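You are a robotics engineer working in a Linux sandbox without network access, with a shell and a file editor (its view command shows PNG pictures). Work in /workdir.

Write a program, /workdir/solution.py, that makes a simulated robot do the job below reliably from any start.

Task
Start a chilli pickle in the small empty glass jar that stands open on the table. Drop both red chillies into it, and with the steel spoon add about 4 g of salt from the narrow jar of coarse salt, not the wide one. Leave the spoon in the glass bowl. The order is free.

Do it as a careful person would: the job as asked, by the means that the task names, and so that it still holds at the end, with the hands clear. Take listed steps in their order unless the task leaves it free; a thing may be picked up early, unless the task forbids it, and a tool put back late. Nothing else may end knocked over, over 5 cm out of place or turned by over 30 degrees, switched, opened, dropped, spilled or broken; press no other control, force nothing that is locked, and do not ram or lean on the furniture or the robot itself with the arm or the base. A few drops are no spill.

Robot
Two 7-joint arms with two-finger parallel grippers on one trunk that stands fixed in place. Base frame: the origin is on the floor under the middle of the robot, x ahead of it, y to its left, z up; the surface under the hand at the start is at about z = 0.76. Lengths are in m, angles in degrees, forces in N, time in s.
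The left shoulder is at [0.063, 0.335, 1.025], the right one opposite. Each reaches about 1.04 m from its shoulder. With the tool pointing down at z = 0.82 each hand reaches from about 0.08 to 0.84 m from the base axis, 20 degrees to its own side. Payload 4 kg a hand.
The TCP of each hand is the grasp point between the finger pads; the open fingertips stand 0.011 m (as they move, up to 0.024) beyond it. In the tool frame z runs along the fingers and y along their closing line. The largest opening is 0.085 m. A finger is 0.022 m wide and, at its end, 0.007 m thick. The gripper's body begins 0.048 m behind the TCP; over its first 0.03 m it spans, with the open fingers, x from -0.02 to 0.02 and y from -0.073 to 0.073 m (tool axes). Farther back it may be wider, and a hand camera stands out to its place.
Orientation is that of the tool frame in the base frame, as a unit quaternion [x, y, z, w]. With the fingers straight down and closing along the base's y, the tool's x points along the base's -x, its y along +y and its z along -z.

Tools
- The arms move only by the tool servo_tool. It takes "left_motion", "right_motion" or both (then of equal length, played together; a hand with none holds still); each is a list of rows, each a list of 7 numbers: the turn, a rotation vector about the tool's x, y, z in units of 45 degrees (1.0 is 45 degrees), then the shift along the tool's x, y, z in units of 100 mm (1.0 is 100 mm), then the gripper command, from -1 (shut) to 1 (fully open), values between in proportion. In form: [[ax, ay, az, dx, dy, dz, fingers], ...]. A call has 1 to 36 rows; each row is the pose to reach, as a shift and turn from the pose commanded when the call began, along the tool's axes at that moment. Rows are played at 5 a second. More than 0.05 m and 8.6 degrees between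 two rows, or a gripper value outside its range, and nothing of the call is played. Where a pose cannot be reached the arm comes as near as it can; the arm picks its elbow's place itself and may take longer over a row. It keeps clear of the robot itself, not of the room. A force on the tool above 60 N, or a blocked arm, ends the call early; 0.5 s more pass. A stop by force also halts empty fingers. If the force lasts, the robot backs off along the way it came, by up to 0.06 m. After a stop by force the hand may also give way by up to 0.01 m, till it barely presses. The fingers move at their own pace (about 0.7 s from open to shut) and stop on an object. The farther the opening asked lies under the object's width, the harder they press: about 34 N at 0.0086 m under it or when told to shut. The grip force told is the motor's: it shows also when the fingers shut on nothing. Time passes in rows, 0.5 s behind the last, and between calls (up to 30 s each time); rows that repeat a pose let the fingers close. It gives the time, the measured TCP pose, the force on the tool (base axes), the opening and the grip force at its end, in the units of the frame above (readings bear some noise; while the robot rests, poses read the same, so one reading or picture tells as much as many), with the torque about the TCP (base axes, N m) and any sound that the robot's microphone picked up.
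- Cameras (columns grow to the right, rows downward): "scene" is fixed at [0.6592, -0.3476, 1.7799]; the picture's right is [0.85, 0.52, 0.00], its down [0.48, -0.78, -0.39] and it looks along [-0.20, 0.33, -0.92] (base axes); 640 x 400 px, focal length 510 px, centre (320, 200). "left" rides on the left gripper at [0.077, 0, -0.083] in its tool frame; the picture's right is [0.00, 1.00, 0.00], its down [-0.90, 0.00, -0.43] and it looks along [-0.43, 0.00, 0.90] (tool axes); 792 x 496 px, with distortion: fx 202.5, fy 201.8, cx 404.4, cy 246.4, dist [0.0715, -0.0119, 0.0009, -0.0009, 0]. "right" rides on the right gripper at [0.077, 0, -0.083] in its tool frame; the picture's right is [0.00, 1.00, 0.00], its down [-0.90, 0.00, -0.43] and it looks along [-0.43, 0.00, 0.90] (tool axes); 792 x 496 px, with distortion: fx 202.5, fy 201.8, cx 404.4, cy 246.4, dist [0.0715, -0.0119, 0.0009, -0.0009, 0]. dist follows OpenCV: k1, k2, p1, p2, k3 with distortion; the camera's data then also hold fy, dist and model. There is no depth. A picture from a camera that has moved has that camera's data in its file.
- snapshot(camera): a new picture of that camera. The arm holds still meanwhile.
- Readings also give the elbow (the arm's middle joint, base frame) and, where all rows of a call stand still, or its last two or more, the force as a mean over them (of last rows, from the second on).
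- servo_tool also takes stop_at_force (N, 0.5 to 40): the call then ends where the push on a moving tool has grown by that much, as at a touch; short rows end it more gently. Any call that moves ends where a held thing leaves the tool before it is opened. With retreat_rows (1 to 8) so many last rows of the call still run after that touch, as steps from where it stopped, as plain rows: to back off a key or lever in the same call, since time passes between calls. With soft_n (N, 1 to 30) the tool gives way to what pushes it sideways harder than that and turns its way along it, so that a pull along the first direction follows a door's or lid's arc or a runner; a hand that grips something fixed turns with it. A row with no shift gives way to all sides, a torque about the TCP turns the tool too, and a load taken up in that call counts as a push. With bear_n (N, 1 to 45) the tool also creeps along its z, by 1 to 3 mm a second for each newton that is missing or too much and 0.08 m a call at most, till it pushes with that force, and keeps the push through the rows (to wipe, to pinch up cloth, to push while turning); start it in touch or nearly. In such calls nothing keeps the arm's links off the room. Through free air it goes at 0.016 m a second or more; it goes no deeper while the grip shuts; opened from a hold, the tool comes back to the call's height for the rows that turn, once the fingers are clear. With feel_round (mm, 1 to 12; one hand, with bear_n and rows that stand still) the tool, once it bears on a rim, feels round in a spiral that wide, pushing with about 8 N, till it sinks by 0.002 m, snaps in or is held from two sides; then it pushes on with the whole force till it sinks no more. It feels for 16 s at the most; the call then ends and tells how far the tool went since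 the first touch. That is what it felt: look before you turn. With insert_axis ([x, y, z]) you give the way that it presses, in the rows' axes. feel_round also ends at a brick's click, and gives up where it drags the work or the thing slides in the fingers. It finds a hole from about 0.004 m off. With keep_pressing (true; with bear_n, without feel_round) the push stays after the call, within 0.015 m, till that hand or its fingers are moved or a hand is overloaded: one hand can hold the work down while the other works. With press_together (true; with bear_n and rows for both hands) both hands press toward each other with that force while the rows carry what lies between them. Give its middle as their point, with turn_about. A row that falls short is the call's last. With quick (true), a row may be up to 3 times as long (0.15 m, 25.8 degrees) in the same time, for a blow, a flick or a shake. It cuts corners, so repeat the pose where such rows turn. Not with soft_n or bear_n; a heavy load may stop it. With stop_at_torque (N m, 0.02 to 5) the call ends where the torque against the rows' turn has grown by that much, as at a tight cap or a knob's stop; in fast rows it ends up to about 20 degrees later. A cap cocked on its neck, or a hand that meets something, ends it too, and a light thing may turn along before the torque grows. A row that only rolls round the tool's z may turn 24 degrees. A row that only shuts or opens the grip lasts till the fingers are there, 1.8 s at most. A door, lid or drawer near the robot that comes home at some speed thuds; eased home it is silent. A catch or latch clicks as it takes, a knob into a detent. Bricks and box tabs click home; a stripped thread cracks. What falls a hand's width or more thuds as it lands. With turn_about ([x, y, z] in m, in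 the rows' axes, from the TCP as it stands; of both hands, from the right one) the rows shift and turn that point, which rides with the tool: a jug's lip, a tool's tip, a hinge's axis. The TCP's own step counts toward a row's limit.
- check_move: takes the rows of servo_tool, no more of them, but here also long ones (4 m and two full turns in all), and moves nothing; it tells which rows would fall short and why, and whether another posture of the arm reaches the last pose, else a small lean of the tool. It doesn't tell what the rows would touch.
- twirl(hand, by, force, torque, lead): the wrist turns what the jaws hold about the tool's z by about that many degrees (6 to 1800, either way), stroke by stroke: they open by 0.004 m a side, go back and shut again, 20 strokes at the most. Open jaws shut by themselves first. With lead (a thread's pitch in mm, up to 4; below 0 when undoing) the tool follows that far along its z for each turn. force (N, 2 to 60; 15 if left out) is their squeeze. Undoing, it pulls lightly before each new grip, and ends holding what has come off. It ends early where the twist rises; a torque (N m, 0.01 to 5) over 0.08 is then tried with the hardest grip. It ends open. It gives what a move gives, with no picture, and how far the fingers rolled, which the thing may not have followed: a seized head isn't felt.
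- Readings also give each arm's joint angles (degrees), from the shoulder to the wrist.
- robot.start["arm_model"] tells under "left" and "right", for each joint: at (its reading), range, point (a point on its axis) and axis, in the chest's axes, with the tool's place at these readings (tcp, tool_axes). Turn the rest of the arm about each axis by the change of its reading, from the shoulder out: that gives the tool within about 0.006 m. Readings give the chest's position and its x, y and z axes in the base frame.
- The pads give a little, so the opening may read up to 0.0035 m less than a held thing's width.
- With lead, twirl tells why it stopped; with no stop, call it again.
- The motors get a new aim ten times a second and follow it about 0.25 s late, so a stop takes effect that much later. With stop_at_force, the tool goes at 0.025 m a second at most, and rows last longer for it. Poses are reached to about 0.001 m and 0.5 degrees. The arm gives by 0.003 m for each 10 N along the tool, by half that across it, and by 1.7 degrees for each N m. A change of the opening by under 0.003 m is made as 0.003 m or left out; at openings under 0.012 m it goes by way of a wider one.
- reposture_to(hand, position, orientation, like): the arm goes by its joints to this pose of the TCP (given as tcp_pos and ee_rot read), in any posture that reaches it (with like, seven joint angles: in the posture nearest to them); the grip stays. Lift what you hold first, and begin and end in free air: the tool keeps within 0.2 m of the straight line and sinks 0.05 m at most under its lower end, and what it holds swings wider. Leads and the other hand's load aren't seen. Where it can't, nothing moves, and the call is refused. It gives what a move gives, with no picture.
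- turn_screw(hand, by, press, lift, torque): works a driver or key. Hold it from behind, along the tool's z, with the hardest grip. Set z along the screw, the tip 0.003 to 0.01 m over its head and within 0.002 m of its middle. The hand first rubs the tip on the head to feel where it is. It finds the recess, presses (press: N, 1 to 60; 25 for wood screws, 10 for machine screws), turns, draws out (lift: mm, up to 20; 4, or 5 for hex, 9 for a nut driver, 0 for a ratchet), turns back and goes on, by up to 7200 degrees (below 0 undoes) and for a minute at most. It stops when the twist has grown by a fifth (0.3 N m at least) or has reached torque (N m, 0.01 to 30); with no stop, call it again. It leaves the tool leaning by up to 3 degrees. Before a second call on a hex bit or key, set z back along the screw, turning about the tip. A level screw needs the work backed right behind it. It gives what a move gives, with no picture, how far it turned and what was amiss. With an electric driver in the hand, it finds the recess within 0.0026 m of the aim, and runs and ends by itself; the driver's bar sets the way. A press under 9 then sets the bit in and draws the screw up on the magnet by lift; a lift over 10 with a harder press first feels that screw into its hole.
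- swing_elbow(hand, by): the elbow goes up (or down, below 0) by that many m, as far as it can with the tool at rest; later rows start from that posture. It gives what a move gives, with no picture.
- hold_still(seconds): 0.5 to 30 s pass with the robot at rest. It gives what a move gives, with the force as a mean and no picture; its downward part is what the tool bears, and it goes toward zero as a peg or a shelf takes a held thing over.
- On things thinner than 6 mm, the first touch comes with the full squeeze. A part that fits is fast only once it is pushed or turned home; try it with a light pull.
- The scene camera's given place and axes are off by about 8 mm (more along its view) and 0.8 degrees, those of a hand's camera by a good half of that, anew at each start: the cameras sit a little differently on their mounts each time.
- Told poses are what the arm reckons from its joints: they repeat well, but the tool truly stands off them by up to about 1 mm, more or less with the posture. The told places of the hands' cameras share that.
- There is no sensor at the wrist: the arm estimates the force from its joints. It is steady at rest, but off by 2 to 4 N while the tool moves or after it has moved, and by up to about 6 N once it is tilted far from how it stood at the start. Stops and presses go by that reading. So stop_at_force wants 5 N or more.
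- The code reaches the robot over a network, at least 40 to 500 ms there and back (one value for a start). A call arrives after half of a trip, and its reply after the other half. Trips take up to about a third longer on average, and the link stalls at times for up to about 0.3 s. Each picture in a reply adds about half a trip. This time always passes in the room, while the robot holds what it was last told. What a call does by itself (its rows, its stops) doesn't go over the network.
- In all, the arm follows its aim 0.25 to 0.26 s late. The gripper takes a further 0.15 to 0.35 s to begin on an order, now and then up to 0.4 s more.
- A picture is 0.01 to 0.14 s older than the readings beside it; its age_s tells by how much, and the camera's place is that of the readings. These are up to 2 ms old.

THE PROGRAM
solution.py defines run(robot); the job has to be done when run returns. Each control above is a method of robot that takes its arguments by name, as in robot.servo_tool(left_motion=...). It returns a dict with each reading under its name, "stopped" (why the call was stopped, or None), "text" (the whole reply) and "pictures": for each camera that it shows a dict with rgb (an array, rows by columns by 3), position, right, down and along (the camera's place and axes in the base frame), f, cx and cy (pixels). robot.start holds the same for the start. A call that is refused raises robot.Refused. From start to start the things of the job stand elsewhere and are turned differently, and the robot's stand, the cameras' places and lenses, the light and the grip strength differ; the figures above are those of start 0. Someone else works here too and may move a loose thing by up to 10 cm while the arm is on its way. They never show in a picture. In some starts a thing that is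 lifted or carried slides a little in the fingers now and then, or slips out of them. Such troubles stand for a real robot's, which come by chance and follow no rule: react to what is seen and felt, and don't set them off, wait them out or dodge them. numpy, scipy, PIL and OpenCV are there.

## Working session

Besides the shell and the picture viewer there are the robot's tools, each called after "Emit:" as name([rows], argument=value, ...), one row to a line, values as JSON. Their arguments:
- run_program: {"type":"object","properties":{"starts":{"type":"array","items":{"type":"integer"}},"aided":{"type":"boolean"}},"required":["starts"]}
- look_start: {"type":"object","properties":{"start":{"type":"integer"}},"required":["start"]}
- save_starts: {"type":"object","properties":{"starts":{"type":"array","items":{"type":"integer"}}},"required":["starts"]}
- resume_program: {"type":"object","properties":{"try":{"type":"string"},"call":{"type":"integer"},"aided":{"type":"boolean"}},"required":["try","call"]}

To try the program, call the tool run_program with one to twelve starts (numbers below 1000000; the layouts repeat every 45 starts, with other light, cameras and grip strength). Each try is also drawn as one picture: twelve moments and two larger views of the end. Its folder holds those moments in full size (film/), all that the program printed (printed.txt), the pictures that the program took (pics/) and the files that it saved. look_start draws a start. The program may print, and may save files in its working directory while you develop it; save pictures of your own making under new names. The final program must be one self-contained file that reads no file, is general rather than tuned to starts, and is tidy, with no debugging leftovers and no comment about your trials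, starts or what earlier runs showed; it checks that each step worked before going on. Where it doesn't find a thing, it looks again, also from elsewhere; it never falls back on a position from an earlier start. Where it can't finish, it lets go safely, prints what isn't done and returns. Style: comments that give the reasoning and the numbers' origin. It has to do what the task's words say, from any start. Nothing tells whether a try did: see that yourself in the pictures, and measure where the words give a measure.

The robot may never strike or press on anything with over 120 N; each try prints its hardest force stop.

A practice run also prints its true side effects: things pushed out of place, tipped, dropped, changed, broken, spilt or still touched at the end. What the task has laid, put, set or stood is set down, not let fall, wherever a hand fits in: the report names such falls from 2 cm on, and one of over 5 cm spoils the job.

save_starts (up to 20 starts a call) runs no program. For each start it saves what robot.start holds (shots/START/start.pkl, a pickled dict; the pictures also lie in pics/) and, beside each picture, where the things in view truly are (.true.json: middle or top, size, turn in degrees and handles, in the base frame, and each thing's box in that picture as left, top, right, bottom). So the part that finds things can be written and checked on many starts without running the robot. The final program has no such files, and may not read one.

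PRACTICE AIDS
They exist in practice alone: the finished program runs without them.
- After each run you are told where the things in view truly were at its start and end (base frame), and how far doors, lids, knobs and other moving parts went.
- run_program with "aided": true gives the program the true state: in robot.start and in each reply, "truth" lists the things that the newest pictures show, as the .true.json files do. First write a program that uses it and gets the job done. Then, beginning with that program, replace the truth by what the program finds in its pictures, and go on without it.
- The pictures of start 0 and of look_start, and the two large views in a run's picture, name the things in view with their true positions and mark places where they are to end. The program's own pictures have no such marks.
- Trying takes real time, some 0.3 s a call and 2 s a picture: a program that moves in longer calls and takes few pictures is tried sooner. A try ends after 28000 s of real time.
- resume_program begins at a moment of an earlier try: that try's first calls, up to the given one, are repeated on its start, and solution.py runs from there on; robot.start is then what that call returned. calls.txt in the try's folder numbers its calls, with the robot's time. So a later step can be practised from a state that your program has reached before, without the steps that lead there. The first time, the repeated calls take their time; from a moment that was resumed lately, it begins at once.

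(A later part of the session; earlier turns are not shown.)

```bash
cd /workdir; cat src/60_job.py src/65_keeping.py
```

```text
# ---------------------------------------------------------------- handling and looking

# Where the hands look from: position, azimuth and dip of the tool. The camera looks 25 degrees lower.
VIEWS = (("left", (0.48, 0.27, 1.04), -8, 56), ("right", (0.46, -0.22, 1.04), 15, 56),
         ("right", (0.68, -0.17, 1.02), 20, 42), ("left", (0.78, 0.25, 1.02), -12, 42))
MORE_VIEWS = (("left", (0.72, 0.45, 1.04), 20, 42), ("right", (0.70, -0.45, 1.04), -15, 42),
              ("right", (0.55, -0.10, 1.06), 35, 65), ("left", (0.55, 0.10, 1.06), -35, 65))
NEAR_VIEWS = (("right", (0.42, -0.28, 1.05), 0, 70), ("left", (0.42, 0.08, 1.05), -20, 70))
REST = {"left": pose((0.52, 0.33, 1.05), axes(heading(0, 50), UP)),
        "right": pose((0.57, -0.28, 1.05), axes(heading(58, 15), UP))}


class Slipped(Exception):
    """A thing has left the fingers, or was never between them."""


def back(T, distance):
    return shifted(T, -distance * T[:3, 2])


class Worker(Hands):
    """Knows where the vessels stand and what the hands hold, and keeps checking both."""

    def __init__(self, robot):
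        super().__init__(robot)
        self.pictures = [self.picture(h, robot.start) for h in HANDS]
        self.places = {}                        # middle of each vessel's rim
        self.homes = {}                         # where that belongs
        self.trails = {}                        # times and places of its sightings since it was last set down
        self.held = {h: None for h in HANDS}
        self.in_hand = {}                       # pose of the held thing in the tool frame
        self.bulk = {}                          # balls round it, in its own frame
        self.width = {}                         # opening that the fingers read on it
        self.on_spoon = 0.0                     # grams of salt

    def go(self, hand, *poses, **options):
        arrived = self.move(hand, *poses, **options)
        self.feel(hand, arrived)
        if not arrived:
            raise GiveUp("the %s hand was stopped (%s)" % (hand, self.stop))

    def go_best(self, hand, options, opening=None, make_room=True, **more):
        """Where there is no way, the other hand may be what bars it."""
        try:
            index = self.reach(hand, options, None if self.held[hand] else opening, **more)
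        except GiveUp as reason:
            DEBUG('   BARRED', hand, reason, self.stop)
            self.feel(hand, False)
            if not make_room or gap(self.aim[OTHER[hand]], REST[OTHER[hand]])[0] < 0.01:
                raise
            self.rest(OTHER[hand], make_room=False)
            return self.go_best(hand, options, opening, False, **more)
        self.feel(hand, True)
        return index

    def feel(self, hand, arrived):
        """Fingers that have lost their thing shut further."""
        if self.held[hand] and not arrived:
            self.now = self.robot.hold_still(seconds=1.0)
        for h in HANDS:
            if self.held[h] and (self.opening(h) < 0.35 * self.width[h] or h == hand and "left the tool" in (self.stop or "")):
                name = self.held[h]
                self.release(h, self.width[h] + 0.02)
                raise Slipped("the %s slipped out of the %s hand" % (name, h))

    def grasp(self, hand, name, widths, in_hand, balls):
        """Shuts the fingers; balls (x, y, z, radius) give the thing's bulk in its own frame."""
        before, width = self.opening(hand), self.fingers(hand, 0.0)
        DEBUG('   grasp', hand, name, width, self.now[hand + '_finger_force'], self.now[hand + '_contact_force'], self.now['time_s'])
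        if not widths[0] <= width <= widths[1]:
            self.fingers(hand, before)
            self.go(hand, back(self.aim[hand], 0.06), step=0.02)
            raise Slipped("the %s hand did not get hold of the %s" % (hand, name))
        self.held[hand], self.width[hand], self.bulk[hand] = name, width, balls
        self.trails.pop(name, None)
        self.hold(hand, in_hand)

    def hold(self, hand, in_hand):
        self.in_hand[hand] = in_hand
        self.load[hand] = [(*carry(in_hand, ball[:3]), ball[3]) for ball in self.bulk[hand]]

    def release(self, hand, opening):
        self.held[hand], self.load[hand] = None, []
        self.fingers(hand, opening)

    def holding(self, hand, thing):
        """The tool pose that has the held thing at this pose."""
        return thing @ inverse(self.in_hand[hand])

    def rise(self, hand):
        """Straight up, till the hand is over the jars; at full stretch it has to draw in, too."""
        here = self.aim[hand]
        if here[2, 3] < 0.95:
            inward = unit((self.arms[hand].shoulder - here[:3, 3]) * [1, 1, 0])
            ends = [shifted(here, (0.96 - here[2, 3]) * UP + more * inward) for more in (0, 0.03, 0.08)]
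            short = self.arms[hand].follow(np.tile(self.joints(hand), (3, 1)), [line(here, end) for end in ends])[1].max(1)
            self.go(hand, ends[int(np.argmin(np.maximum(short, 0.002)))], step=0.025)

    def rest(self, hand, make_room=True):
        """Aside and high up. A hand that would spill salt on the way stays where it is."""
        if self.held[hand] != "salt jar" and not (self.held[hand] == "spoon" and self.on_spoon):
            self.rise(hand)
            self.go_best(hand, [(0, [REST[hand] @ BY_THE_FACES if self.held[hand] == "spoon" else REST[hand]])], 0.085, make_room)

    def make_way(self, hand, place):
        if np.linalg.norm(self.aim[hand][:3, 3] - place) < 0.27 and gap(self.aim[hand], REST[hand])[0] > 0.01:
            self.rest(hand)

    def insist(self, step):
        """A step starts from what it sees and holds, so after a mishap it is simply begun again:
        up to eight times after a slip, twice after anything else."""
        patience = 8
        while True:
            try:
                return step()
            except (Slipped, GiveUp, self.robot.Refused) as mishap:
                DEBUG('MISHAP', mishap, self.now['time_s'], self.stop, [self.tool(h)[:3, 3].round(3) for h in HANDS])
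                patience -= 1 if isinstance(mishap, Slipped) else 3
                if patience < 0:
                    raise GiveUp(mishap)
                print("Trying again: %s." % mishap)

    def look_from(self, views):
        """Pictures from those of the views that a free hand can get to."""
        pictures = []
        for hand, position, azimuth, dip in views:
            options = [(100 * more, [pose(position + more * UP, axes(heading(azimuth, dip), UP))]) for more in (0, 0.05)]
            if not self.held[hand] and self.rank(hand, options, 0.085, HANDS):
                self.go_best(hand, options, opening=0.085)
                pictures.append(self.picture(hand))
        return pictures

    def creeps(self, name):
        places = np.reshape([place for _, place in self.trails.get(name, [])], (-1, 3))
        return np.sum(np.linalg.norm(np.diff(places, axis=0), axis=1) > 0.004) > 1

    def note(self, name, place):
        """A vessel belongs where it first stood, or where someone has set it since. That shows as one long
        step, whereas a jar that creeps makes many short ones, of 12 mm a second at the most."""
        self.homes.setdefault(name, place)
        if name in self.trails:
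            time, last = self.trails[name][-1]
            if np.linalg.norm(place - last) > max(0.045, 0.012 * (self.now["time_s"] - time) * self.creeps(name)):
                self.homes[name] = self.homes[name] + place - last
                DEBUG('   SOMEONE moved', name, (place - last).round(3))
                del self.trails[name]
        self.trails.setdefault(name, []).append((self.now["time_s"], place))
        self.places[name] = place
        self.room.glass[name] = (place[0], place[1], RIMS[name][2], RIMS[name][1] + 0.001)
        self.room.clear(place, RIMS[name][2] + 0.03)

    def place(self, name):
        if name not in self.places:
            raise GiveUp("the %s was not found" % name)
        return self.places[name]

    def survey(self):
        """Looks over the table, sets the cameras right and finds the three vessels."""
        for views in (VIEWS, MORE_VIEWS):
            self.pictures += self.look_from(views)
            calibrate(self.pictures[-8:], self.mounts)
            self.room.survey(self.pictures)
            for name in ("salt jar", "glass bowl", "empty jar"):
                others = [place for other, place in self.places.items() if other != name]
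                place, score = find_vessel(self.pictures, name, *WORKTOP, others)
                DEBUG(name, place.round(4), round(score, 2))
                if score > 0.27:
                    self.note(name, place)
            if len(self.places) == 3:
                return
        for name in RIMS:
            self.search_closely(name)

    def search_closely(self, name):
        """A vessel that has not shown plainly is looked for from close by, at the likeliest places."""
        doubted = []
        while name not in self.places and len(doubted) < 4:
            doubted.append(guess := find_vessel(self.pictures, name, *WORKTOP, [*self.places.values(), *doubted])[0])
            hand = min(HANDS, key=lambda h: np.linalg.norm(self.arms[h].shoulder - guess))
            self.make_way(OTHER[hand], guess)
            toward = azimuth_of(guess - self.arms[hand].shoulder)
            pictures = self.look_from([(hand, guess - 0.22 * heading(toward + more, 40), toward + more, 40) for more in (-25, 25)])
            place, score = find_vessel(pictures or self.pictures, name, guess, 0.11, self.places.values())
            DEBUG('   closely', name, guess.round(3), place.round(3), round(score, 2))
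            if score > 0.3:
                self.note(name, place)

    def view(self, hand):
        """A picture in which what the hand holds is known to hide the room."""
        picture = self.picture(hand)
        picture.cover = [(*carry(picture.tool, ball[:3]), ball[3]) for ball in self.load[hand]]
        return picture

    def still_there(self, name, hand, blind=False):
        """Checks a vessel's place and makes it more exact. One that is off may be on the move, so two
        looks have to agree, less closely if it keeps moving. A faint rim only counts where it is
        expected, and the flatter the view, the fainter it may be; blind says that this view is known
        to show none. Returns the last picture, or None if the vessel is gone."""
        for tolerance in (0.004, 0.006, 0.01, 0.015):
            picture, last = self.view(hand), self.places[name]
            place, score = find_vessel([picture], name, last, 0.012)
            DEBUG('   check', name, place.round(4), (place - last).round(4), round(score, 2), 'dip', round(dip_of(last - picture.eye)), TRUTH(name))
            if score < 0.45:        # the foot of a jar's neck, 15 mm from its rim, scores up to that much
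                further, better = find_vessel([picture], name, last, 0.045)
                DEBUG('   wider', further.round(4), round(better, 2))
                if better > max(0.36, score + 0.1):
                    place, score = further, better
            if score < 0.3:
                needed = np.interp(dip_of(last - picture.eye), (25, 45), (0.16, 0.22))
                return picture if blind or find_vessel([picture], name, last, 0.003)[1] > needed else None
            self.note(name, place)
            if np.linalg.norm(place - last) < tolerance:
                return picture
        return None

    def find_again(self, name, hand):
        """A vessel is not where it was: it may have been moved by up to 0.1 m. The hand goes to the spots
        that show that patch best, and does not turn, so that it spills nothing. One picture can mistake
        a ring at another height for the rim; two from 9 cm apart cannot. They must agree to 4 mm, or to
        24 mm where both show the rim plainly, for a jar that is still moving."""
        self.rise(hand)
        last, picture = self.places[name], self.view(hand)
        others = [place for other, place in self.places.items() if other != name and other in self.room.glass]
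        offsets = np.arange(-0.36, 0.37, 0.04)
        spots = np.array([[last[0] + x, last[1] + y, z] for x in offsets for y in offsets for z in (0.98, 1.04, 1.10)])
        patch = np.vstack([circle(last, radius, n=12) for radius in (0.04, 0.09, 0.13)]) - (spots - picture.tool[:3, 3])[:, None]
        merit = np.mean(picture.shows(patch) * np.minimum(1, 0.0015 / picture.grain(patch)) ** 2, 1)
        merit -= 0.4 * np.linalg.norm(spots - picture.tool[:3, 3], axis=1)
        grid = Grid.around(last, 0.28, 0.002)
        before = np.zeros(grid.shape)
        away = np.linalg.norm(grid.points(last[2]) - last, axis=-1)
        for reach in (0, 0.13, 0.13, 0.21, 0.21):
            order = np.argsort(-merit)[:120]
            ways = [line(self.aim[hand], pose(spot, self.aim[hand][:3, :3]), 0.025) for spot in spots[order]]
            postures = self.arms[hand].follow(np.tile(self.joints(hand), (len(ways), 1)), ways)
            best = int(np.argmin(self.costs(hand, *postures, self.opening(hand), (name,)) / 100 - merit[order]))
            if self.can(hand, ways[best][-1:], (name,)):
                self.go(hand, ways[best][-1], step=0.025)
            merit[np.linalg.norm(spots - spots[order[best]], axis=1) < 0.09] = -1
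            picture = self.view(hand)
            scores = vessel_scores([picture], name, grid, others)
            close, loose = (np.minimum(scores, ndimage.maximum_filter(before, cells)) for cells in (5, 25))
            cell, score = peak(np.maximum(close, loose - 0.2) * (away < reach))
            DEBUG('   again', name, grid.at(cell, 0).round(4), round(score, 2), TRUTH(name))
            if score > 0.24:
                return self.note(name, find_vessel([picture], name, grid.at(cell, 0), 0.008)[0])
            before = np.maximum(before, scores)
        raise GiveUp("the %s is not to be seen" % name)

    def come_to(self, hand, name, options_for, closer=0, **more):
        """Goes to the first pose of the best option for that vessel, and on by so many more, and makes
        sure at both that the vessel has not been moved meanwhile. Returns the option's index and the
        last picture."""
        blind = False
        for _ in range(4):
            index = self.go_best(hand, options_for(self.place(name)), **more)
            picture = self.still_there(name, hand, blind)
            if picture and closer:
                self.go(hand, *options_for(self.places[name])[index][1][1:closer + 1], step=0.02, swing=5)
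                picture = self.still_there(name, hand, blind)
            if picture:
                return index, picture
            missed = self.places[name]
            self.find_again(name, hand)
            blind = np.linalg.norm(self.places[name] - missed) < 0.005
        raise GiveUp("the %s does not stay in its place" % name)

    def look_at(self, hand, name, aside=0, dip=50):
        """A picture of that vessel from about 0.2 m, seen so far aside of the way that the arm reaches."""
        def options(place):
            toward = azimuth_of(place - self.arms[hand].shoulder) + aside
            return [(abs(more) / 20 + far * 10 + steeper / 5, [pose(place - far * z, axes(z, UP))])
                    for more in (0, -20, 20) for steeper in (0, 20) for far in (0.2, 0.26)
                    for z in [heading(toward + more, dip + steeper)]]

        return self.come_to(hand, name, options, opening=0.085)[1]


# ---------------------------------------------------------------- keeping the jars in their places

HOVER = 0.017               # a jar that is only shifted is lifted no higher than it could safely fall
FOOT = 0.043                # a grain this far from a jar's axis is clear of its foot


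class Keeper(Worker):
    """There are stray grains on the cloth. A jar that stands on one rides on it from the first jolt on,
    and creeps away by several mm a second. So such a jar is stood on clean cloth, close to its place."""

    def nearest_hand(self, name):
        free = [hand for hand in HANDS if not self.held[hand]]
        if not free:
            raise GiveUp("no hand is free")
        hand = min(free, key=lambda h: np.linalg.norm(self.arms[h].shoulder - self.place(name)))
        self.make_way(OTHER[hand], self.places[name])
        self.rise(hand)
        return hand

    def look_down_on(self, hand, name):
        """Four pictures from 0.26 m over the cloth, so that each spot is clear of the rim in some. The open
        fingers pass 20 mm over the glass; the flatter the hand has to lie, the further back it stays."""
        camera = (inverse(self.pictures[0].tool) @ self.pictures[0].place())[:3, 3]

        def options(rim):
            toward, found = azimuth_of(rim - self.arms[hand].shoulder), []
            for more, (dip, short) in itertools.product(range(-45, 46, 15), ((55, 0), (45, 0.01), (35, 0.04), (25, 0.08))):
                R = axes(heading(toward + more, dip), UP)
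                eyes = [rim + 0.145 * UP + axes(UP, heading(toward + more)) @ [ahead - short, aside, 0]
                        for ahead, aside in ((-0.06, 0), (-0.01, 0.05), (-0.01, -0.05), (0, 0))]
                found.append((abs(more) / 30 + 100 * short, [pose(eye - R @ camera, R) for eye in eyes]))
            return found

        index, picture = self.come_to(hand, name, options, opening=0.085)
        pictures = [picture]
        for view in options(self.places[name])[index][1][1:]:
            self.go(hand, view)
            TAG('down')
            pictures.append(self.picture(hand))
        return litter_round_jar(pictures, self.places[name])

    def take_by_neck(self, hand, name):
        """The fingertips go either side of the neck, their lowest corner 12 mm under the rim and as much
        of them before its widest point as behind it. The camera then looks down through the mouth."""
        def options(rim):
            toward, found = azimuth_of(rim - self.arms[hand].shoulder), []
            for more, dip in itertools.product(range(-60, 61, 15), (50, 43, 35)):
                R = axes(heading(toward + more, dip), UP)
                corner = rim - 0.012 * UP + 0.012 / np.tan(np.radians(2 * dip)) * heading(toward + more)
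                grip = pose(corner - R @ [-0.011, 0, 0.017], R)
                found.append((abs(more) / 30 + (50 - dip) / 5, [shifted(back(grip, 0.03), 0.07 * UP), shifted(grip, 0.02 * UP), grip,
                                                                shifted(grip, self.homes[name] - rim + HOVER * UP)]))
            return found

        index, _ = self.come_to(hand, name, options, closer=1, opening=0.085, skip=(name,))
        _, over, grip, _ = options(self.places[name])[index][1]
        if not self.move(hand, over, grip, step=0.005, stop_at_force=8):
            self.go(hand, shifted(over, 0.02 * UP))
            raise Slipped("the %s moved from under the fingers" % name)
        if self.creeps(name):       # it has moved on, and will by half as much again till the fingers are shut
            grip = shifted(grip, 1.5 * (self.rim_close_by(hand, name) - self.places[name]))
            self.move(hand, grip)
        self.grasp(hand, name, 2 * RIMS[name][0] + np.array([-0.007, 0.008]), inverse(grip) @ pose(self.places[name]), [])
        self.places[name] = self.rim_close_by(hand, name)
        self.hold(hand, inverse(grip) @ pose(self.places[name]))

    def rim_close_by(self, hand, name):
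        place, score = find_vessel([self.picture(hand)], name, self.places[name], 0.025)
        DEBUG('   close by', place.round(4), (place - self.places[name]).round(4), round(score, 2), TRUTH(name))
        return place if score > 0.45 else self.places[name]

    def free_spots(self, hand, name, things):
        """Places within 42 mm of the jar's own that the hand can bring it to, and the cost of each. Beyond
        0.93 m the shoulder lifts it only slowly."""
        home, rim, grip = self.homes[name][:2], self.places[name][:2], self.aim[hand]
        spots = Grid.around(home, 0.042, 0.003).points(0).reshape(-1, 3)[:, :2]
        spots = spots[np.linalg.norm(spots - home, axis=1) < 0.042]
        ways = [[shifted(grip, [*(spot - rim), HOVER])] for spot in spots]
        effort = self.costs(hand, *self.arms[hand].follow(np.tile(self.joints(hand), (len(ways), 1)), ways), self.opening(hand), (name,))
        walls = [circle((x, y, 0), radius + 0.015)[:, :2] for other, (x, y, radius, _) in self.room.glass.items() if other != name]
        room, shift = cKDTree(np.vstack([things, *walls, home + 1])).query(spots)[0], np.linalg.norm(spots - home, axis=1)
        stretch = np.linalg.norm(spots - self.arms[hand].shoulder[:2], axis=1)
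        free = (effort < 100) & (room > FOOT) & (stretch < max(0.93, stretch[np.argmin(shift)] + 0.003)) | (shift < 0.001)
        return spots[free], (shift + 3 * np.maximum(0, 0.052 - room) + 0.5 * np.maximum(0, stretch - 0.93))[free]

    def stand_on_clean_cloth(self, hand, name, grains, things):
        """Grains that a jar is lifted off skip away by up to 40 mm, and on the cloth's pale threads they hardly
        show. So the jar is dabbed on the best spot between two pictures, till nothing skips any more. The longer
        that takes, the further it may go to avoid a grain."""
        def over(spot, height):
            return shifted(grip, [*(spot - self.places[name][:2]), height])

        self.take_by_neck(hand, name)
        spots, costs = self.free_spots(hand, name, things)
        grip, spot, left, come = self.aim[hand], self.places[name][:2], *np.zeros((2, 0, 2))
        try:
            self.go(hand, over(spot, HOVER), step=0.015)
            for dabs in range(14):
                stayed = cKDTree(np.vstack([left, spot + 1])).query(grains)[0] > 0.004
                grains = np.vstack([grains[stayed & (np.linalg.norm(grains - spot, axis=1) > 0.037)], come])
                dirt = np.clip((FOOT + 0.004 - np.linalg.norm(spots[:, None] - grains, axis=-1)) / 0.004, 0, 1).sum(1)
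                spot = spots[np.argmin(costs + (0.024 + 0.002 * dabs) * dirt)]
                self.go(hand, over(spot, HOVER), step=0.015)
                TAG('before')
                before = self.picture(hand)
                self.feel(hand, self.move(hand, over(spot, -0.001), step=0.004, stop_at_force=8))
                self.go(hand, over(spot, HOVER), step=0.015)
                TAG('after')
                left, come = skipped_grains(before, self.picture(hand), np.array([*spot, RIMS[name][1] + HOVER]))
                DEBUG('   dab', dabs, ((spot - self.homes[name][:2]) * 1000).round(), 'left', ((left - spot) * 1000).round().tolist(), 'come', ((come - spot) * 1000).round().tolist(), TRUTH(name))
                if not len(left) and not len(come):
                    break
        finally:
            if self.held[hand]:
                self.move(hand, shifted(self.aim[hand], (grip[2, 3] - 0.001 - self.aim[hand][2, 3]) * UP), step=0.004, stop_at_force=8)
                self.release(hand, 0.085)
            self.note(name, np.array([*carry(self.tool(hand), self.in_hand[hand][:3, 3])[:2], RIMS[name][1]]))
            self.go(hand, shifted(self.aim[hand], 0.025 * UP), shifted(back(self.aim[hand], 0.03), 0.09 * UP), step=0.025)

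    def stays(self, hand, name):
        """Whether the jar is within 46 mm of its place and at rest: two looks then agree to 0.3 mm."""
        if not self.still_there(name, hand):
            self.look_at(hand, name)
        before = self.places[name]
        self.now = self.robot.hold_still(seconds=4.0)
        return (bool(self.still_there(name, hand)) and np.linalg.norm(self.places[name] - before) < 0.001
                and np.linalg.norm(self.places[name] - self.homes[name]) < 0.046)

    def settle(self, hand, name):
        for _ in range(3):
            if self.stays(hand, name):
                return
            self.stand_on_clean_cloth(hand, name, *self.look_down_on(hand, name))
        if not self.stays(hand, name):
            raise GiveUp("the %s does not stay where it is set" % name)

    def clear_footing(self):
        """Before anything is dropped into the pickle jar. Through its foot a grain can be too faint to
        see, so those close by are taken as a sign, too."""
        hand = self.nearest_hand("empty jar")
        grains, things = self.look_down_on(hand, "empty jar")
        DEBUG('   grains', [g for g in ((grains - self.places['empty jar'][:2]) * 1000).round().tolist() if np.hypot(*g) < 90], TRUTH('empty jar'))
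        if np.any(np.linalg.norm(grains - self.places["empty jar"][:2], axis=1) < 0.075):
            self.stand_on_clean_cloth(hand, "empty jar", grains, things)
        self.settle(hand, "empty jar")

    def stop_creeping(self):
        if self.creeps("empty jar"):
            self.mind("empty jar")

    def mind(self, name):
        hand = self.nearest_hand(name)
        self.look_at(hand, name)
        self.settle(hand, name)
```

```bash
cd /workdir; sed -n 1,260p src/70_salt.py
```

```text
# ---------------------------------------------------------------- the salt

SALT_WANTED = 4.0
SPOON_BALLS = [(0, 0, z, 0.008) for z in (0.06, 0.08, 0.1)] + [(-0.004, 0, z, 0.017) for z in (0.128, 0.153)]
JAR_TILT = 75               # the salt heaps at about 45 degrees, so it gathers at the low wall and stays in
JAR_ROLL = 50               # about the jar's axis, which brings the left camera over its mouth
UPRIGHT, DRAWN_BACK, JUST_SHORT, OVER_SPOON = range(4)      # the jar's poses at the place of scooping
SHOW = (0.018, 0.006, -10)  # where in the salt jar's mouth the spoon is shown to the left camera
GRAMS_PER_DEPTH = 500       # each mm that the spoon goes further into the heap loads half a gram


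def spoon_at(place, azimuth, dip, roll=0.0):
    """Pose of the spoon with its tip at that place."""
    R = axes(heading(azimuth, dip), UP) @ turn([0, 0, 1], roll)
    return pose(place - R @ SPOON_TIP, R)


def spoon_in_jar(jar, depth, low, slant, roll=0.0):
    """Pose of the spoon in the tilted jar: its tip so deep under the rim and so far from the axis
    toward the low wall, its handle steeper than the axis by slant."""
    axis = jar[:3, 2]
    down = -unit(UP - axis * axis[2])
    return spoon_at(jar[:3, 3] - depth * axis + low * down, azimuth_of(-axis), dip_of(-axis) + slant, roll)


def from_behind(spoon):
    """The right hand looks with its camera on top, rolls, and takes the handle's last 40 mm by its flat
    faces. It closes 2 mm high and 1.5 degrees flatter, so it lifts the spoon and doesn't lever it on the rim."""
    in_line = spoon @ pose((0.002, 0, 0.017), turn([0, 1, 0], 1.5))
    grip = in_line @ BY_THE_FACES
    return [shifted(back(in_line, 0.075), 0.02 * UP), back(grip, 0.05), grip, shifted(back(grip, 0.01), 0.09 * UP)]


class Salter(Keeper):
    """The salt lies 90 mm down in a jar with a mouth of 56 mm, where a spoon can't be levelled. So the
    left hand tilts that jar toward the spoon in the right hand."""

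    def __init__(self, robot):
        super().__init__(robot)
        self.salt = 0.0             # grams in the pickle jar
        self.spooned = 0.0          # grams that were seen on the spoon on their way there
        self.bare = None            # picture of its floor without salt and its place then; () if none was to be had
        self.heap = 0.0655          # depth under the tilted jar's rim at which the spoon meets salt
        self.home = None            # pose in which the salt jar stood
        self.slide = np.zeros(3)    # from there to where it left the table
        self.station = None         # its poses for scooping
        self.jar_fit = 0.34         # least score at which the jar is taken as seen in the hand
        self.spoon = None           # pose of the spoon in the glass bowl, as long as that is known

    # -- the spoon

    def see_spoon(self, pictures):
        spoon, fit = find_leaning_spoon(pictures, self.place("glass bowl"))
        self.spoon = spoon if fit > 0.22 else None
        for along in (0, 0.03) * (fit > 0.22):
            self.room.clear(carry(spoon, (0, 0, along)), 0.035)
        return self.spoon is not None

    def look_for_spoon(self):
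        """The free hands look into the glass bowl, then again from elsewhere."""
        for hand in HANDS:
            self.rise(hand)
        for more, dip in ((0, 50), (35, 35)):
            pictures = []
            for hand in (h for h in HANDS if not self.held[h]):
                pictures.append(self.look_at(hand, "glass bowl", more * (1 if hand == "right" else -1), dip))
                if self.see_spoon(pictures):
                    return
                self.rest(hand)
        raise GiveUp("the spoon is not to be seen in the glass bowl")

    def spoon_still_there(self, hand):
        """A last look before the fingers go to the handle."""
        picture = self.still_there("glass bowl", hand)
        if not picture:
            self.spoon = None
            self.find_again("glass bowl", hand)
        return bool(picture) and self.see_spoon([picture])

    def turn_spoon(self, turns):
        """The left hand, or else the right one, pinches the handle by its edges and turns the spoon round in its
        bowl by one of these (penalty, degrees). It comes from above, or from behind where the bowl is far."""
        def keys(by, dip, side, swing):
            outward = azimuth_of(-self.spoon[:3, 2])
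            z = heading(outward, dip)
            grip = pose(carry(self.spoon, (0, 0, 0.029)) - 0.014 * z, axes(z, side * heading(outward, dip - 90)))
            steps = np.linspace(0, by, 1 + int(np.ceil(abs(by) / swing)))
            arc = [swung(shifted(grip, 0.012 * UP), self.places["glass bowl"], UP, step) for step in steps]
            view = shifted(back(grip, 0.08), 0.02 * UP - 0.07 * heading(outward) * (side > 0))     # the bowl clear of the fingers
            return [view, back(grip, 0.06), grip, *arc, shifted(arc[-1], -0.0115 * UP), shifted(back(arc[-1], 0.05), 0.04 * UP)]

        ways = [(penalty + abs(dip - 70) / 10 + (side < 0), (by, dip, side))
                for penalty, by in turns for dip in (50, 60, 70, 85, 105, 125, 145) for side in (1, -1)]
        options = [(penalty, keys(*way, 30)) for penalty, way in ways]
        hand = "left" if self.rank("left", options, 0.085, ("glass bowl", "right")) else "right"
        self.make_way(OTHER[hand], self.places["glass bowl"])
        index = self.go_best(hand, options, opening=0.085, skip=("glass bowl",))
        planned = self.spoon
        if not self.spoon_still_there(hand) or gap(planned, self.spoon)[0] > 0.025:
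            return
        _, over, grip, *arc, down, away = keys(*ways[index][1], 7.5)
        spoon, self.spoon = self.spoon, None
        self.go(hand, over, opening=0.036, step=0.015)
        self.go(hand, grip, step=0.015)
        self.grasp(hand, "spoon", (0.009, 0.016), inverse(grip) @ spoon, [])
        self.go(hand, arc[0], step=0.006)
        self.go(hand, *arc[1:], swing=8)
        self.go(hand, down, step=0.004)
        self.release(hand, 0.036)
        self.go(hand, away)
        self.spoon = swung(spoon, self.places["glass bowl"], UP, ways[index][1][0])

    def take_spoon(self):
        """The scoop needs the spoon in line with the right hand. Where its handle points away from
        that hand, it is turned first."""
        for _ in range(7):
            if self.spoon is None:
                self.look_for_spoon()
            bowl = self.places["glass bowl"]
            off = wrap(azimuth_of(self.arms["right"].shoulder - bowl) - azimuth_of(-self.spoon[:3, 2]))
            turns = [0] + [wrap(off + more) for more in range(-45, 46, 15)]
            options = [(abs(wrap(by - off)) / 15, from_behind(swung(self.spoon, bowl, UP, by))) for by in turns]
            ranked = self.rank("right", options, 0.036, ("glass bowl", "left"))
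            if not ranked:
                raise GiveUp("the right hand cannot get at the spoon")
            costs = {turns[index]: cost for cost, index, _ in ranked[::-1]}
            if costs.get(0, np.inf) > ranked[0][0] + 8:
                good = sorted(costs, key=costs.get)[:3]
                whole = [(costs[by] + abs(by + more) / 90, by + more) for by in good for more in (0, -360 * np.sign(by))]
                partly = [(30 + abs(by) * (1 - part) / 4, part * by) for _, by in whole[:2] for part in (0.35, 0.6)]
                self.turn_spoon(whole + partly)
                continue
            self.make_way("left", bowl)
            planned = self.spoon
            self.go_best("right", [(0, from_behind(planned))], opening=0.036, skip=("glass bowl",))
            if self.spoon_still_there("right") and gap(planned, self.spoon)[0] < 0.025:
                spoon, self.spoon = self.spoon, None
                _, near, grip, up = from_behind(spoon)
                self.go("right", near, grip, step=0.015, swing=8.2)
                self.grasp("right", "spoon", (0.0008, 0.004), pose((0, 0, -0.017)) @ inverse(BY_THE_FACES), SPOON_BALLS)
                self.on_spoon = 0.0
                return self.go("right", up, step=0.02)
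        raise GiveUp("the spoon could not be taken")

    def see_held_spoon(self, picture):
        """The handle slides and turns between the pads now and then. Returns whether they still have
        25 mm of it, and it still lies along them."""
        for more in (0, 12, -12, 24, -24):
            guess = swung(self.in_hand["right"], np.array([0, 0, 0.01]), [0, 1, 0], more)
            seen, fit = fit_held_spoon(picture, self.tool("right"), guess)
            if fit > (0.3 if more else 0.22):
                self.hold("right", seen)
                break
        held = self.in_hand["right"]
        return held[2, 3] < 0 and abs(carry(held, (0, 0, 0.025))[0]) < 0.009 and held[2, 2] > np.cos(np.radians(13))

    def show_spoon(self):
        """The right camera cannot see the spoon past its own finger, so the free left hand looks at it."""
        self.rise("right")
        self.go_best("right", [(0, [self.holding("right", spoon_at(np.array([0.64, 0.03, 1.0]), 75, 5))])])
        self.rise("left")
        return all([self.see_held_spoon(picture) for picture in self.look_from([("left", (0.60, 0.04, 1.07), -10, 45)])])

    def lay_spoon_down(self):
        """Leans the spoon in the glass bowl, 1 mm over where it will rest and with its tip 4 mm short of
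        the far wall, so that it doesn't push the bowl."""
        def options(bowl):
            toward = azimuth_of(self.arms["right"].shoulder - bowl)
            rests = leaning(bowl, np.array([[toward + more, 0, SPOON_OVERHANG + 0.004, 0.001] for more in range(-45, 46, 15)]))
            grips = [self.holding("right", rest) for rest in rests]
            return [(abs(k - 3), [shifted(back(grip, 0.01), 0.09 * UP), shifted(grip, 0.015 * UP), grip, back(grip, 0.055),
                                  from_behind(rest)[0]]) for k, (grip, rest) in enumerate(zip(grips, rests))]

        self.show_spoon()
        self.rest("left")
        index, _ = self.come_to("right", "glass bowl", options, skip=("glass bowl",))
        _, near, grip, *away = options(self.places["glass bowl"])[index][1]
        self.go("right", near, step=0.02)
        self.go("right", grip, step=0.005)
        self.release("right", 0.036)
        self.go("right", *away, step=0.025, swing=8.2)
        self.spoon_still_there("right")

    # -- the salt jar

    def slide_for(self, rim, azimuth):
        """Beyond 0.9 m the shoulder can barely lift the full jar, so that is first drawn in along the
        table. None where something stands in the way."""
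        ray = (rim - self.arms["left"].shoulder) * [1, 1, 0]
        slide = -max(0, np.linalg.norm(ray) - 0.895) / (unit(ray) @ heading(azimuth)) * heading(azimuth)
        foot = np.array([[[*(rim + slide)[:2], TABLE + 0.04, 0.04]]])
        return None if slide.any() and self.room.crowding(foot, 0.005, ("salt jar",)).max() > 0 else slide

    def take_salt_jar(self):
        """From the side and low down, near its centre of mass, where the 3.5 N of its weight cannot
        turn it between the pads. The palm stays just clear of the glass. Where it can, the hand comes
        from a little higher, where its camera sees the rim against the salt."""
        def options(rim):
            toward = azimuth_of(rim - self.arms["left"].shoulder)
            found = []
            for more, dip, rise in itertools.product(range(-60, 61, 12), (20, 26), (0.0, 0.05)):
                short, slide = 0.002 if dip == 20 else 0.0055, self.slide_for(rim, toward + more)
                grip = pose([*rim[:2], TABLE + 0.052] - short * heading(toward + more), axes(heading(toward + more, dip), UP))
                drawn = shifted(grip, 0.002 * UP + (0 if slide is None else slide))
                held = inverse(pose([*rim[:2], TABLE + JAR_HEIGHT], axes(UP, grip[:3, 2]))) @ grip
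                found.append((abs(more) / 25 + (dip - 20) / 2 - rise * 40 + 20 * (slide is None),
                              [shifted(back(grip, 0.095), (0.015 + rise) * UP), shifted(back(grip, 0.055), rise / 2 * UP),
                               grip, drawn, shifted(drawn, 0.14 * UP), *[jar @ held for jar in self.station_at(0.62, 0.18, 0)]]))
            return found

        self.rise("left")
        index, _ = self.come_to("left", "salt jar", options, closer=1, opening=0.085, skip=("salt jar",))
        _, near, grip, drawn, up, *_ = options(self.places["salt jar"])[index][1]
        self.go("left", near, grip, step=0.015)
        jar, self.home = (pose([*where["salt jar"][:2], TABLE + JAR_HEIGHT], axes(UP, grip[:3, 2])) for where in (self.places, self.homes))
        self.slide = (drawn - grip + jar - self.home)[:3, 3] * [1, 1, 0]
        self.grasp("left", "salt jar", (0.069, 0.079), inverse(grip) @ jar, [(0, 0, -0.085, 0.04), (0, 0, -0.03, 0.04)])
        self.station = None
        self.room.glass.pop("salt jar", None)
        self.go("left", *line(grip, drawn, 0.012), up, step=0.02)

    def see_held_jar(self):
        """Whether the jar shows where it should be in the hand. In poor light the score is lower
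        throughout, so the same low score is not doubted twice."""
        seen, fit = fit_held_jar(self.picture("left"), self.in_hand["left"])
        if fit < self.jar_fit or abs(self.opening("left") - self.width["left"]) > 0.004:
            self.jar_fit = min(self.jar_fit, max(0.85 * fit, 0.24))
            return False
        self.hold("left", seen)
        return True

    def jar_sits_well(self):
        """A jar that has slid far would lead the spoon's handle against the left camera."""
        if not self.see_held_jar():
            return False
        camera = carry(inverse(self.in_hand["left"]), (0.077, 0, -0.083))
        DEBUG('   camera in jar frame', camera.round(4))
        return camera[0] < -0.035 and camera[2] < 0.05

    def jar_stage(self):
        return int(np.argmin([np.dot(gap(self.aim["left"], self.holding("left", jar)), (1, 0.003)) for jar in self.station]))

    def move_jar(self, stage):
        """Along the station's poses, from the one that the jar is nearest to."""
        keys, now = [self.holding("left", jar) for jar in self.station], self.jar_stage()
        way = keys[now + 1:stage + 1] if stage > now else keys[stage:now][::-1]
        self.go("left", *way or [keys[stage]], step=0.02, swing=6)

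    def part_hands(self):
        """The jar draws back from the spoon, which first comes to the middle of its mouth."""
        if self.held["left"] and self.station and self.jar_stage() > DRAWN_BACK:
            if self.held["right"] and gap(self.aim["right"], *self.in_jar(self.station[-1], SHOW))[0] > 0.005:
                self.go("right", *self.in_jar(self.station[-1], SHOW), step=0.01, swing=5)
            self.move_jar(DRAWN_BACK)

    def put_salt_jar_back(self):
        """To the place and the turn that it had. It is lowered till the table takes it: the last 8 mm
        by feel, or the last 90 where it may hang lower in the hand than it did."""
```

```bash
cd /workdir; sed -n 261,500p src/70_salt.py
```

```text
        def over(height):
            return self.holding("left", shifted(self.home, self.slide + height * UP))

        if self.station:
            self.move_jar(UPRIGHT)
            self.station = None
            self.go_best("left", [(0, [over(0.15)])], steady=True)
        sure = self.see_held_jar()
        self.go("left", over(0.09), step=0.025)
        if sure:
            self.go("left", over(0.025), step=0.025)
            self.see_held_jar()
            self.go("left", over(0.006), step=0.008)
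        self.move("left", over(-0.002), step=0.002 if sure else 0.004, stop_at_force=8)
        DEBUG('   set down', sure, self.now['stopped'], (self.tool('left') @ self.in_hand['left'])[:3, 3] - self.home[:3, 3], self.now['left_contact_force'])
        if np.linalg.norm(self.slide) > 0.005:
            grazing = shifted(self.tool("left"), 0.0015 * UP)
            self.move("left", grazing, shifted(grazing, -self.slide), shifted(self.tool("left"), -self.slide), step=0.012)
        place = carry(self.tool("left"), self.in_hand["left"][:3, 3])
        self.release("left", 0.085)
        self.note("salt jar", place)
        here = self.aim["left"]
        self.go("left", back(here, 0.055), shifted(back(here, 0.095), 0.065 * UP), step=0.02)
        self.still_there("salt jar", "left")

    # -- scooping

    def station_at(self, x, y, more):
        """Poses of the jar at a place for scooping: upright, tilted but drawn back, and in two steps
        pushed over the spoon. It tilts toward the right hand."""
        middle = np.array([x, y, 1.01])
        forward = azimuth_of(middle - self.arms["left"].shoulder) + more
        upright = pose(middle + 0.06 * UP, axes(UP, heading(forward)))
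        tilted = swung(upright, middle, heading(forward), JAR_TILT)
        tilted = swung(tilted, middle, tilted[:3, 2], -JAR_ROLL)
        away = 0.13 * heading(forward + 90)
        return shifted(upright, away), shifted(tilted, away), back(tilted, 0.027), tilted

    def in_jar(self, jar, *keys):
        return [self.holding("right", spoon_in_jar(jar, *key)) for key in keys]

    def scoop_keys(self, jar, depth):
        """The tip slides along the low wall, 4 mm over the glass, and rises out of the heap."""
        return self.in_jar(jar, (0.045, 0.016, 15), (0.058, 0.0295, 15), (depth, 0.0295, 15),
                           (depth - 0.002, 0.012, 0), (0.068, -0.004, -10), SHOW)

    def shed_keys(self, jar, roll):
        return self.in_jar(jar, (0.068, 0, -5), (0.068, 0, -5, -roll), (0.068, 0, -5), SHOW)

    def work_keys(self, jar):
        return self.in_jar(jar, SHOW) + self.scoop_keys(jar, 0.08) + self.shed_keys(jar, 60)

    def go_to_station(self):
        """The place where both arms move most freely, and that leaves the pickle jar clear."""
        stations = [self.station_at(*at) for at in itertools.product((0.54, 0.62, 0.70), (0.08, 0.16, 0.24), (-15, 0, 15))]
        target = self.places["empty jar"]
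        costs = np.array([50.0 * max(0, 0.2 - np.linalg.norm((jars[1][:3, 3] - target)[:2])) for jars in stations])
        for hand, options in (("left", [[self.holding("left", jar) for jar in jars] for jars in stations]),
                              ("right", [self.work_keys(jars[-1]) for jars in stations])):
            paths = [route([self.aim[hand]] + keys, 0.04, 12) for keys in options]
            postures = self.arms[hand].follow(np.tile(self.joints(hand), (len(paths), 1)), paths)
            costs += self.costs(hand, *postures, self.opening(hand), HANDS)
        DEBUG('   stations', np.sort(costs)[:6].round(1), stations[np.argmin(costs)][-1][:3, 3].round(2), round(azimuth_of(stations[np.argmin(costs)][0][:3, 0])))
        if costs.min() >= 100:
            raise GiveUp("the two hands have no place to work together")
        self.station = stations[np.argmin(costs)]
        self.go("left", *[self.holding("left", jar) for jar in self.station[:2]], swing=6)

    def bring_spoon(self):
        """The spoon waits where the jar's mouth will come. The jar stops just short of it, where the left
        camera sees the spoon's point. Returns whether the spoon still lies well in the hand."""
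        keys = self.work_keys(self.station[-1])
        if not self.can("right", keys):
            self.go_best("right", [(0, [REST["right"] @ BY_THE_FACES] + keys)])
        self.go("right", keys[0])
        self.raise_elbow("right")
        self.move_jar(JUST_SHORT)
        if not self.see_held_spoon(self.picture("left")):
            return False
        self.go("right", *self.in_jar(self.station[-1], SHOW))
        self.move_jar(OVER_SPOON)
        return True

    def weigh_by_eye(self, heaped):
        picture = self.picture("left")
        self.see_held_spoon(picture)
        grams = salt_on_spoon(picture, self.tool("right") @ self.in_hand["right"], heaped)
        DEBUG('   LOAD', heaped, round(grams, 2), self.now['time_s'])
        return grams

    def fill_spoon(self, least, most):
        """Scoops deeper while there is too little, and tips some back while there is too much. A spoon
        rolled by 42 degrees keeps about 3 g, at 54 next to nothing."""
        jar, aim = self.station[-1], (least + most) / 2 if most < 2 else 0.85 * most
        load, roll = self.weigh_by_eye(False), 0
        for remaining in range(10)[::-1]:
            if load < least and remaining > 1:
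                depth = float(np.clip(self.heap + (aim - load / 2) / GRAMS_PER_DEPTH, 0.061, 0.081))
                keys = self.scoop_keys(jar, depth)
                way = route([self.aim["right"]] + keys[:2], 0.012, 6) + route(keys[1:5], 0.006, 5) + line(*keys[4:], 0.012)
                if not self.play("right", way):
                    self.feel("right", False)
                    self.go("right", *keys[3:], step=0.006, swing=5)
                before, load, roll = load, self.weigh_by_eye(True), 0
                self.heap = depth - (load - before / 2) / GRAMS_PER_DEPTH + 0.001 * (load < before + 0.1)
                DEBUG('   scooped', round(depth, 4), 'heap', round(self.heap, 4))
            elif load > most:
                roll = max(roll + 3, np.interp(aim, (0.4, 1.5, 3.0, 4.0), (51, 47, 42, 38))) if remaining else 70
                self.go("right", *self.shed_keys(jar, roll), step=0.017, swing=7.5)
                load = self.weigh_by_eye(False)
                DEBUG('   shed', roll)
            else:
                break
        self.on_spoon = load

    # -- into the pickle jar

    def dump_options(self, rim):
        """The spoon first tips its point up, so that the salt rolls back to its middle. Then it goes down into
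        the jar as it tips forward, its point 7 mm from the far wall and its handle 4 mm over the near rim: the
        grains slide off 30 to 60 mm deep. From the rim's height they would hit the floor hard enough to jolt
        the jar along. Rows: the tip's place ahead of, left of and over the mouth's middle; dip; roll."""
        found = []
        toward = azimuth_of(rim - self.arms["right"].shoulder)
        for more, steep, lifted in itertools.product(range(-15, 76, 15), (52, 44, 36), (-16, -6, 5)):
            half, full = (0.003 - 0.0605 * np.tan(np.radians(dip)) for dip in (15 + steep / 2, steep))
            rows = ((0.06, 0.03, 0.125 - 0.003 * lifted, lifted, 0), (0.06, 0.03, 0.11, 5, 0), (0.022, 0, 0.013, 7, 0),
                    (0.024, 0, -0.005, 15, 0), (0.025, 0, -0.018, 23, 0), (0.029, 0, -0.032, 30, 0),
                    (0.030, 0, half, 15 + steep / 2, 0), (0.030, 0, full, steep, 0),
                    (0.025, 0, full + 0.015, steep, -35), (0.023, 0, full + 0.018, steep, -70), (0.018, 0, 0.03, steep, -70))
            level = axes(UP, heading(toward + more))
            keys = [spoon_at(rim + level @ place, toward + more, dip, roll) for *place, dip, roll in rows]
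            found.append((abs(more - 40) / 25 + (52 - steep) / 3 + (lifted + 16) / 3, [self.holding("right", key) for key in keys]))
        return found

    def empty_spoon(self):
        index, _ = self.come_to("right", "empty jar", self.dump_options, closer=1, skip=("empty jar",),
                                steady=True, step=0.025, swing=5)
        _, _, over, *inside, out = self.dump_options(self.places["empty jar"])[index][1]
        self.go("right", *line(self.aim["right"], over, 0.02), *route([over] + inside, 0.022, 8.2), *line(inside[-1], out, 0.02), swing=8.3)
        load, self.on_spoon = self.on_spoon, 0.0
        self.salt, self.spooned = self.salt + load, self.spooned + load
        self.count_salt()
        DEBUG('   SALT load %.2f spooned %.2f total %.2f' % (load, self.spooned, self.salt), self.now['time_s'])

    def top_views(self, rim):
        """Poses from which the right camera sees the jar's whole floor through its mouth, past the fingers."""
        toward = azimuth_of(rim - self.arms["right"].shoulder)
        mount = inverse(self.pictures[1].tool) @ self.pictures[1].place()
        found = []
        for more, (dip, roll), side, z in itertools.product(range(-30, 61, 15), ((33, 62), (42, 70)), (-1, 1), (1.0, 1.04, 1.09)):
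            R = axes(heading(toward + more, dip), UP) @ turn([0, 0, 1], side * roll)
            eye = np.array([*rim[:2], z]) - 0.012 * heading(toward + more)
            found.append((abs(more - 20) / 30 + (z - 1) * 60, [pose(eye - R @ mount[:3, 3], R)]))
        return found

    def look_into_jar(self, views):
        """A picture of the pickle jar's floor and the jar's place, or () where the camera cannot be brought
        over it. From more than 22 mm off its axis the neck hides part of the floor."""
        for _ in range(3):
            try:
                self.go_best("right", views(self.places["empty jar"]), steady=True)
            except GiveUp:
                break
            TAG('count')
            picture = self.view("right")
            place, score = find_vessel([picture], "empty jar", self.places["empty jar"], 0.04)
            DEBUG('   top view', place.round(4), round(score, 2), TRUTH('empty jar'))
            if score < 0.35:
                self.find_again("empty jar", "right")
                continue
            self.note("empty jar", place)
            if np.linalg.norm((picture.eye - place)[:2]) < 0.022:
                return picture, place
        return ()

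    def count_salt(self):
        """Corrects the estimate by a count in the jar, seen just as its bare floor was if that can be. The count
        is twice as exact as the guess on the spoon, less so where the jar has shifted to other cloth. It is never
        let stray far from that guess, so that one which misses grains cannot go on asking for more."""
        if not self.bare:
            return
        bare, stood = self.bare
        seen = self.look_into_jar(lambda rim: [(-20, [shifted(bare.tool, rim - stood)])] + self.top_views(rim))
        if seen:
            picture, rim = seen
            alike = np.interp(gap(picture.tool, bare.tool)[0], (0.01, 0.03), (1, 0))
            counted = np.average([salt_by_change(picture, bare, rim), salt_by_colour(picture, rim)], weights=[1.5 * alike, 1])
            DEBUG('   counted %.2f alike %.2f (change %.2f colour %.2f)' % (counted, alike, salt_by_change(picture, bare, rim), salt_by_colour(picture, rim)))
            self.salt += (0.6 + 0.2 * alike) * (counted - self.salt)
            self.salt = float(np.clip(self.salt, 0.7 * self.spooned, 1.5 * self.spooned))

    def add_salt(self):
        """Salt can't be taken out again, and the amount on the spoon is known less well than that in the
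        jar. So the first spoonful is a little short, and smaller ones make up for what is counted."""
        self.place("empty jar"), self.place("salt jar")
        for _ in range(40):
            self.part_hands()
            missing = SALT_WANTED - self.salt
            if missing < 0.4:
                return
            if not self.held["right"]:
                self.return_salt_jar()
                self.take_spoon()
                if not self.show_spoon():
                    self.lay_spoon_down()
            elif self.on_spoon:
                self.empty_spoon()
            elif not self.held["left"]:
                self.rest("right")
                self.take_salt_jar()
            elif not self.jar_sits_well():
                self.return_salt_jar()
            elif not self.station:
                self.go_to_station()
            elif self.bare is None:
                self.bare = self.look_into_jar(self.top_views)
            elif self.bring_spoon():
                self.fill_spoon(0.65 * missing if missing > 2.5 else max(missing - 0.35, 0.15), 0.9 * missing + 0.25)
            else:
                self.return_salt_jar()
                self.lay_spoon_down()
        raise GiveUp("only about %.1f g are in the jar" % self.salt)

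    def return_salt_jar(self):
        if self.held["left"] == "salt jar":
            self.part_hands()
            self.rest("right")
            self.put_salt_jar_back()
            self.rise("left")

    def return_spoon(self):
        if self.held["right"] == "spoon":
            self.lay_spoon_down()
        if self.spoon is None:
            self.look_for_spoon()
```

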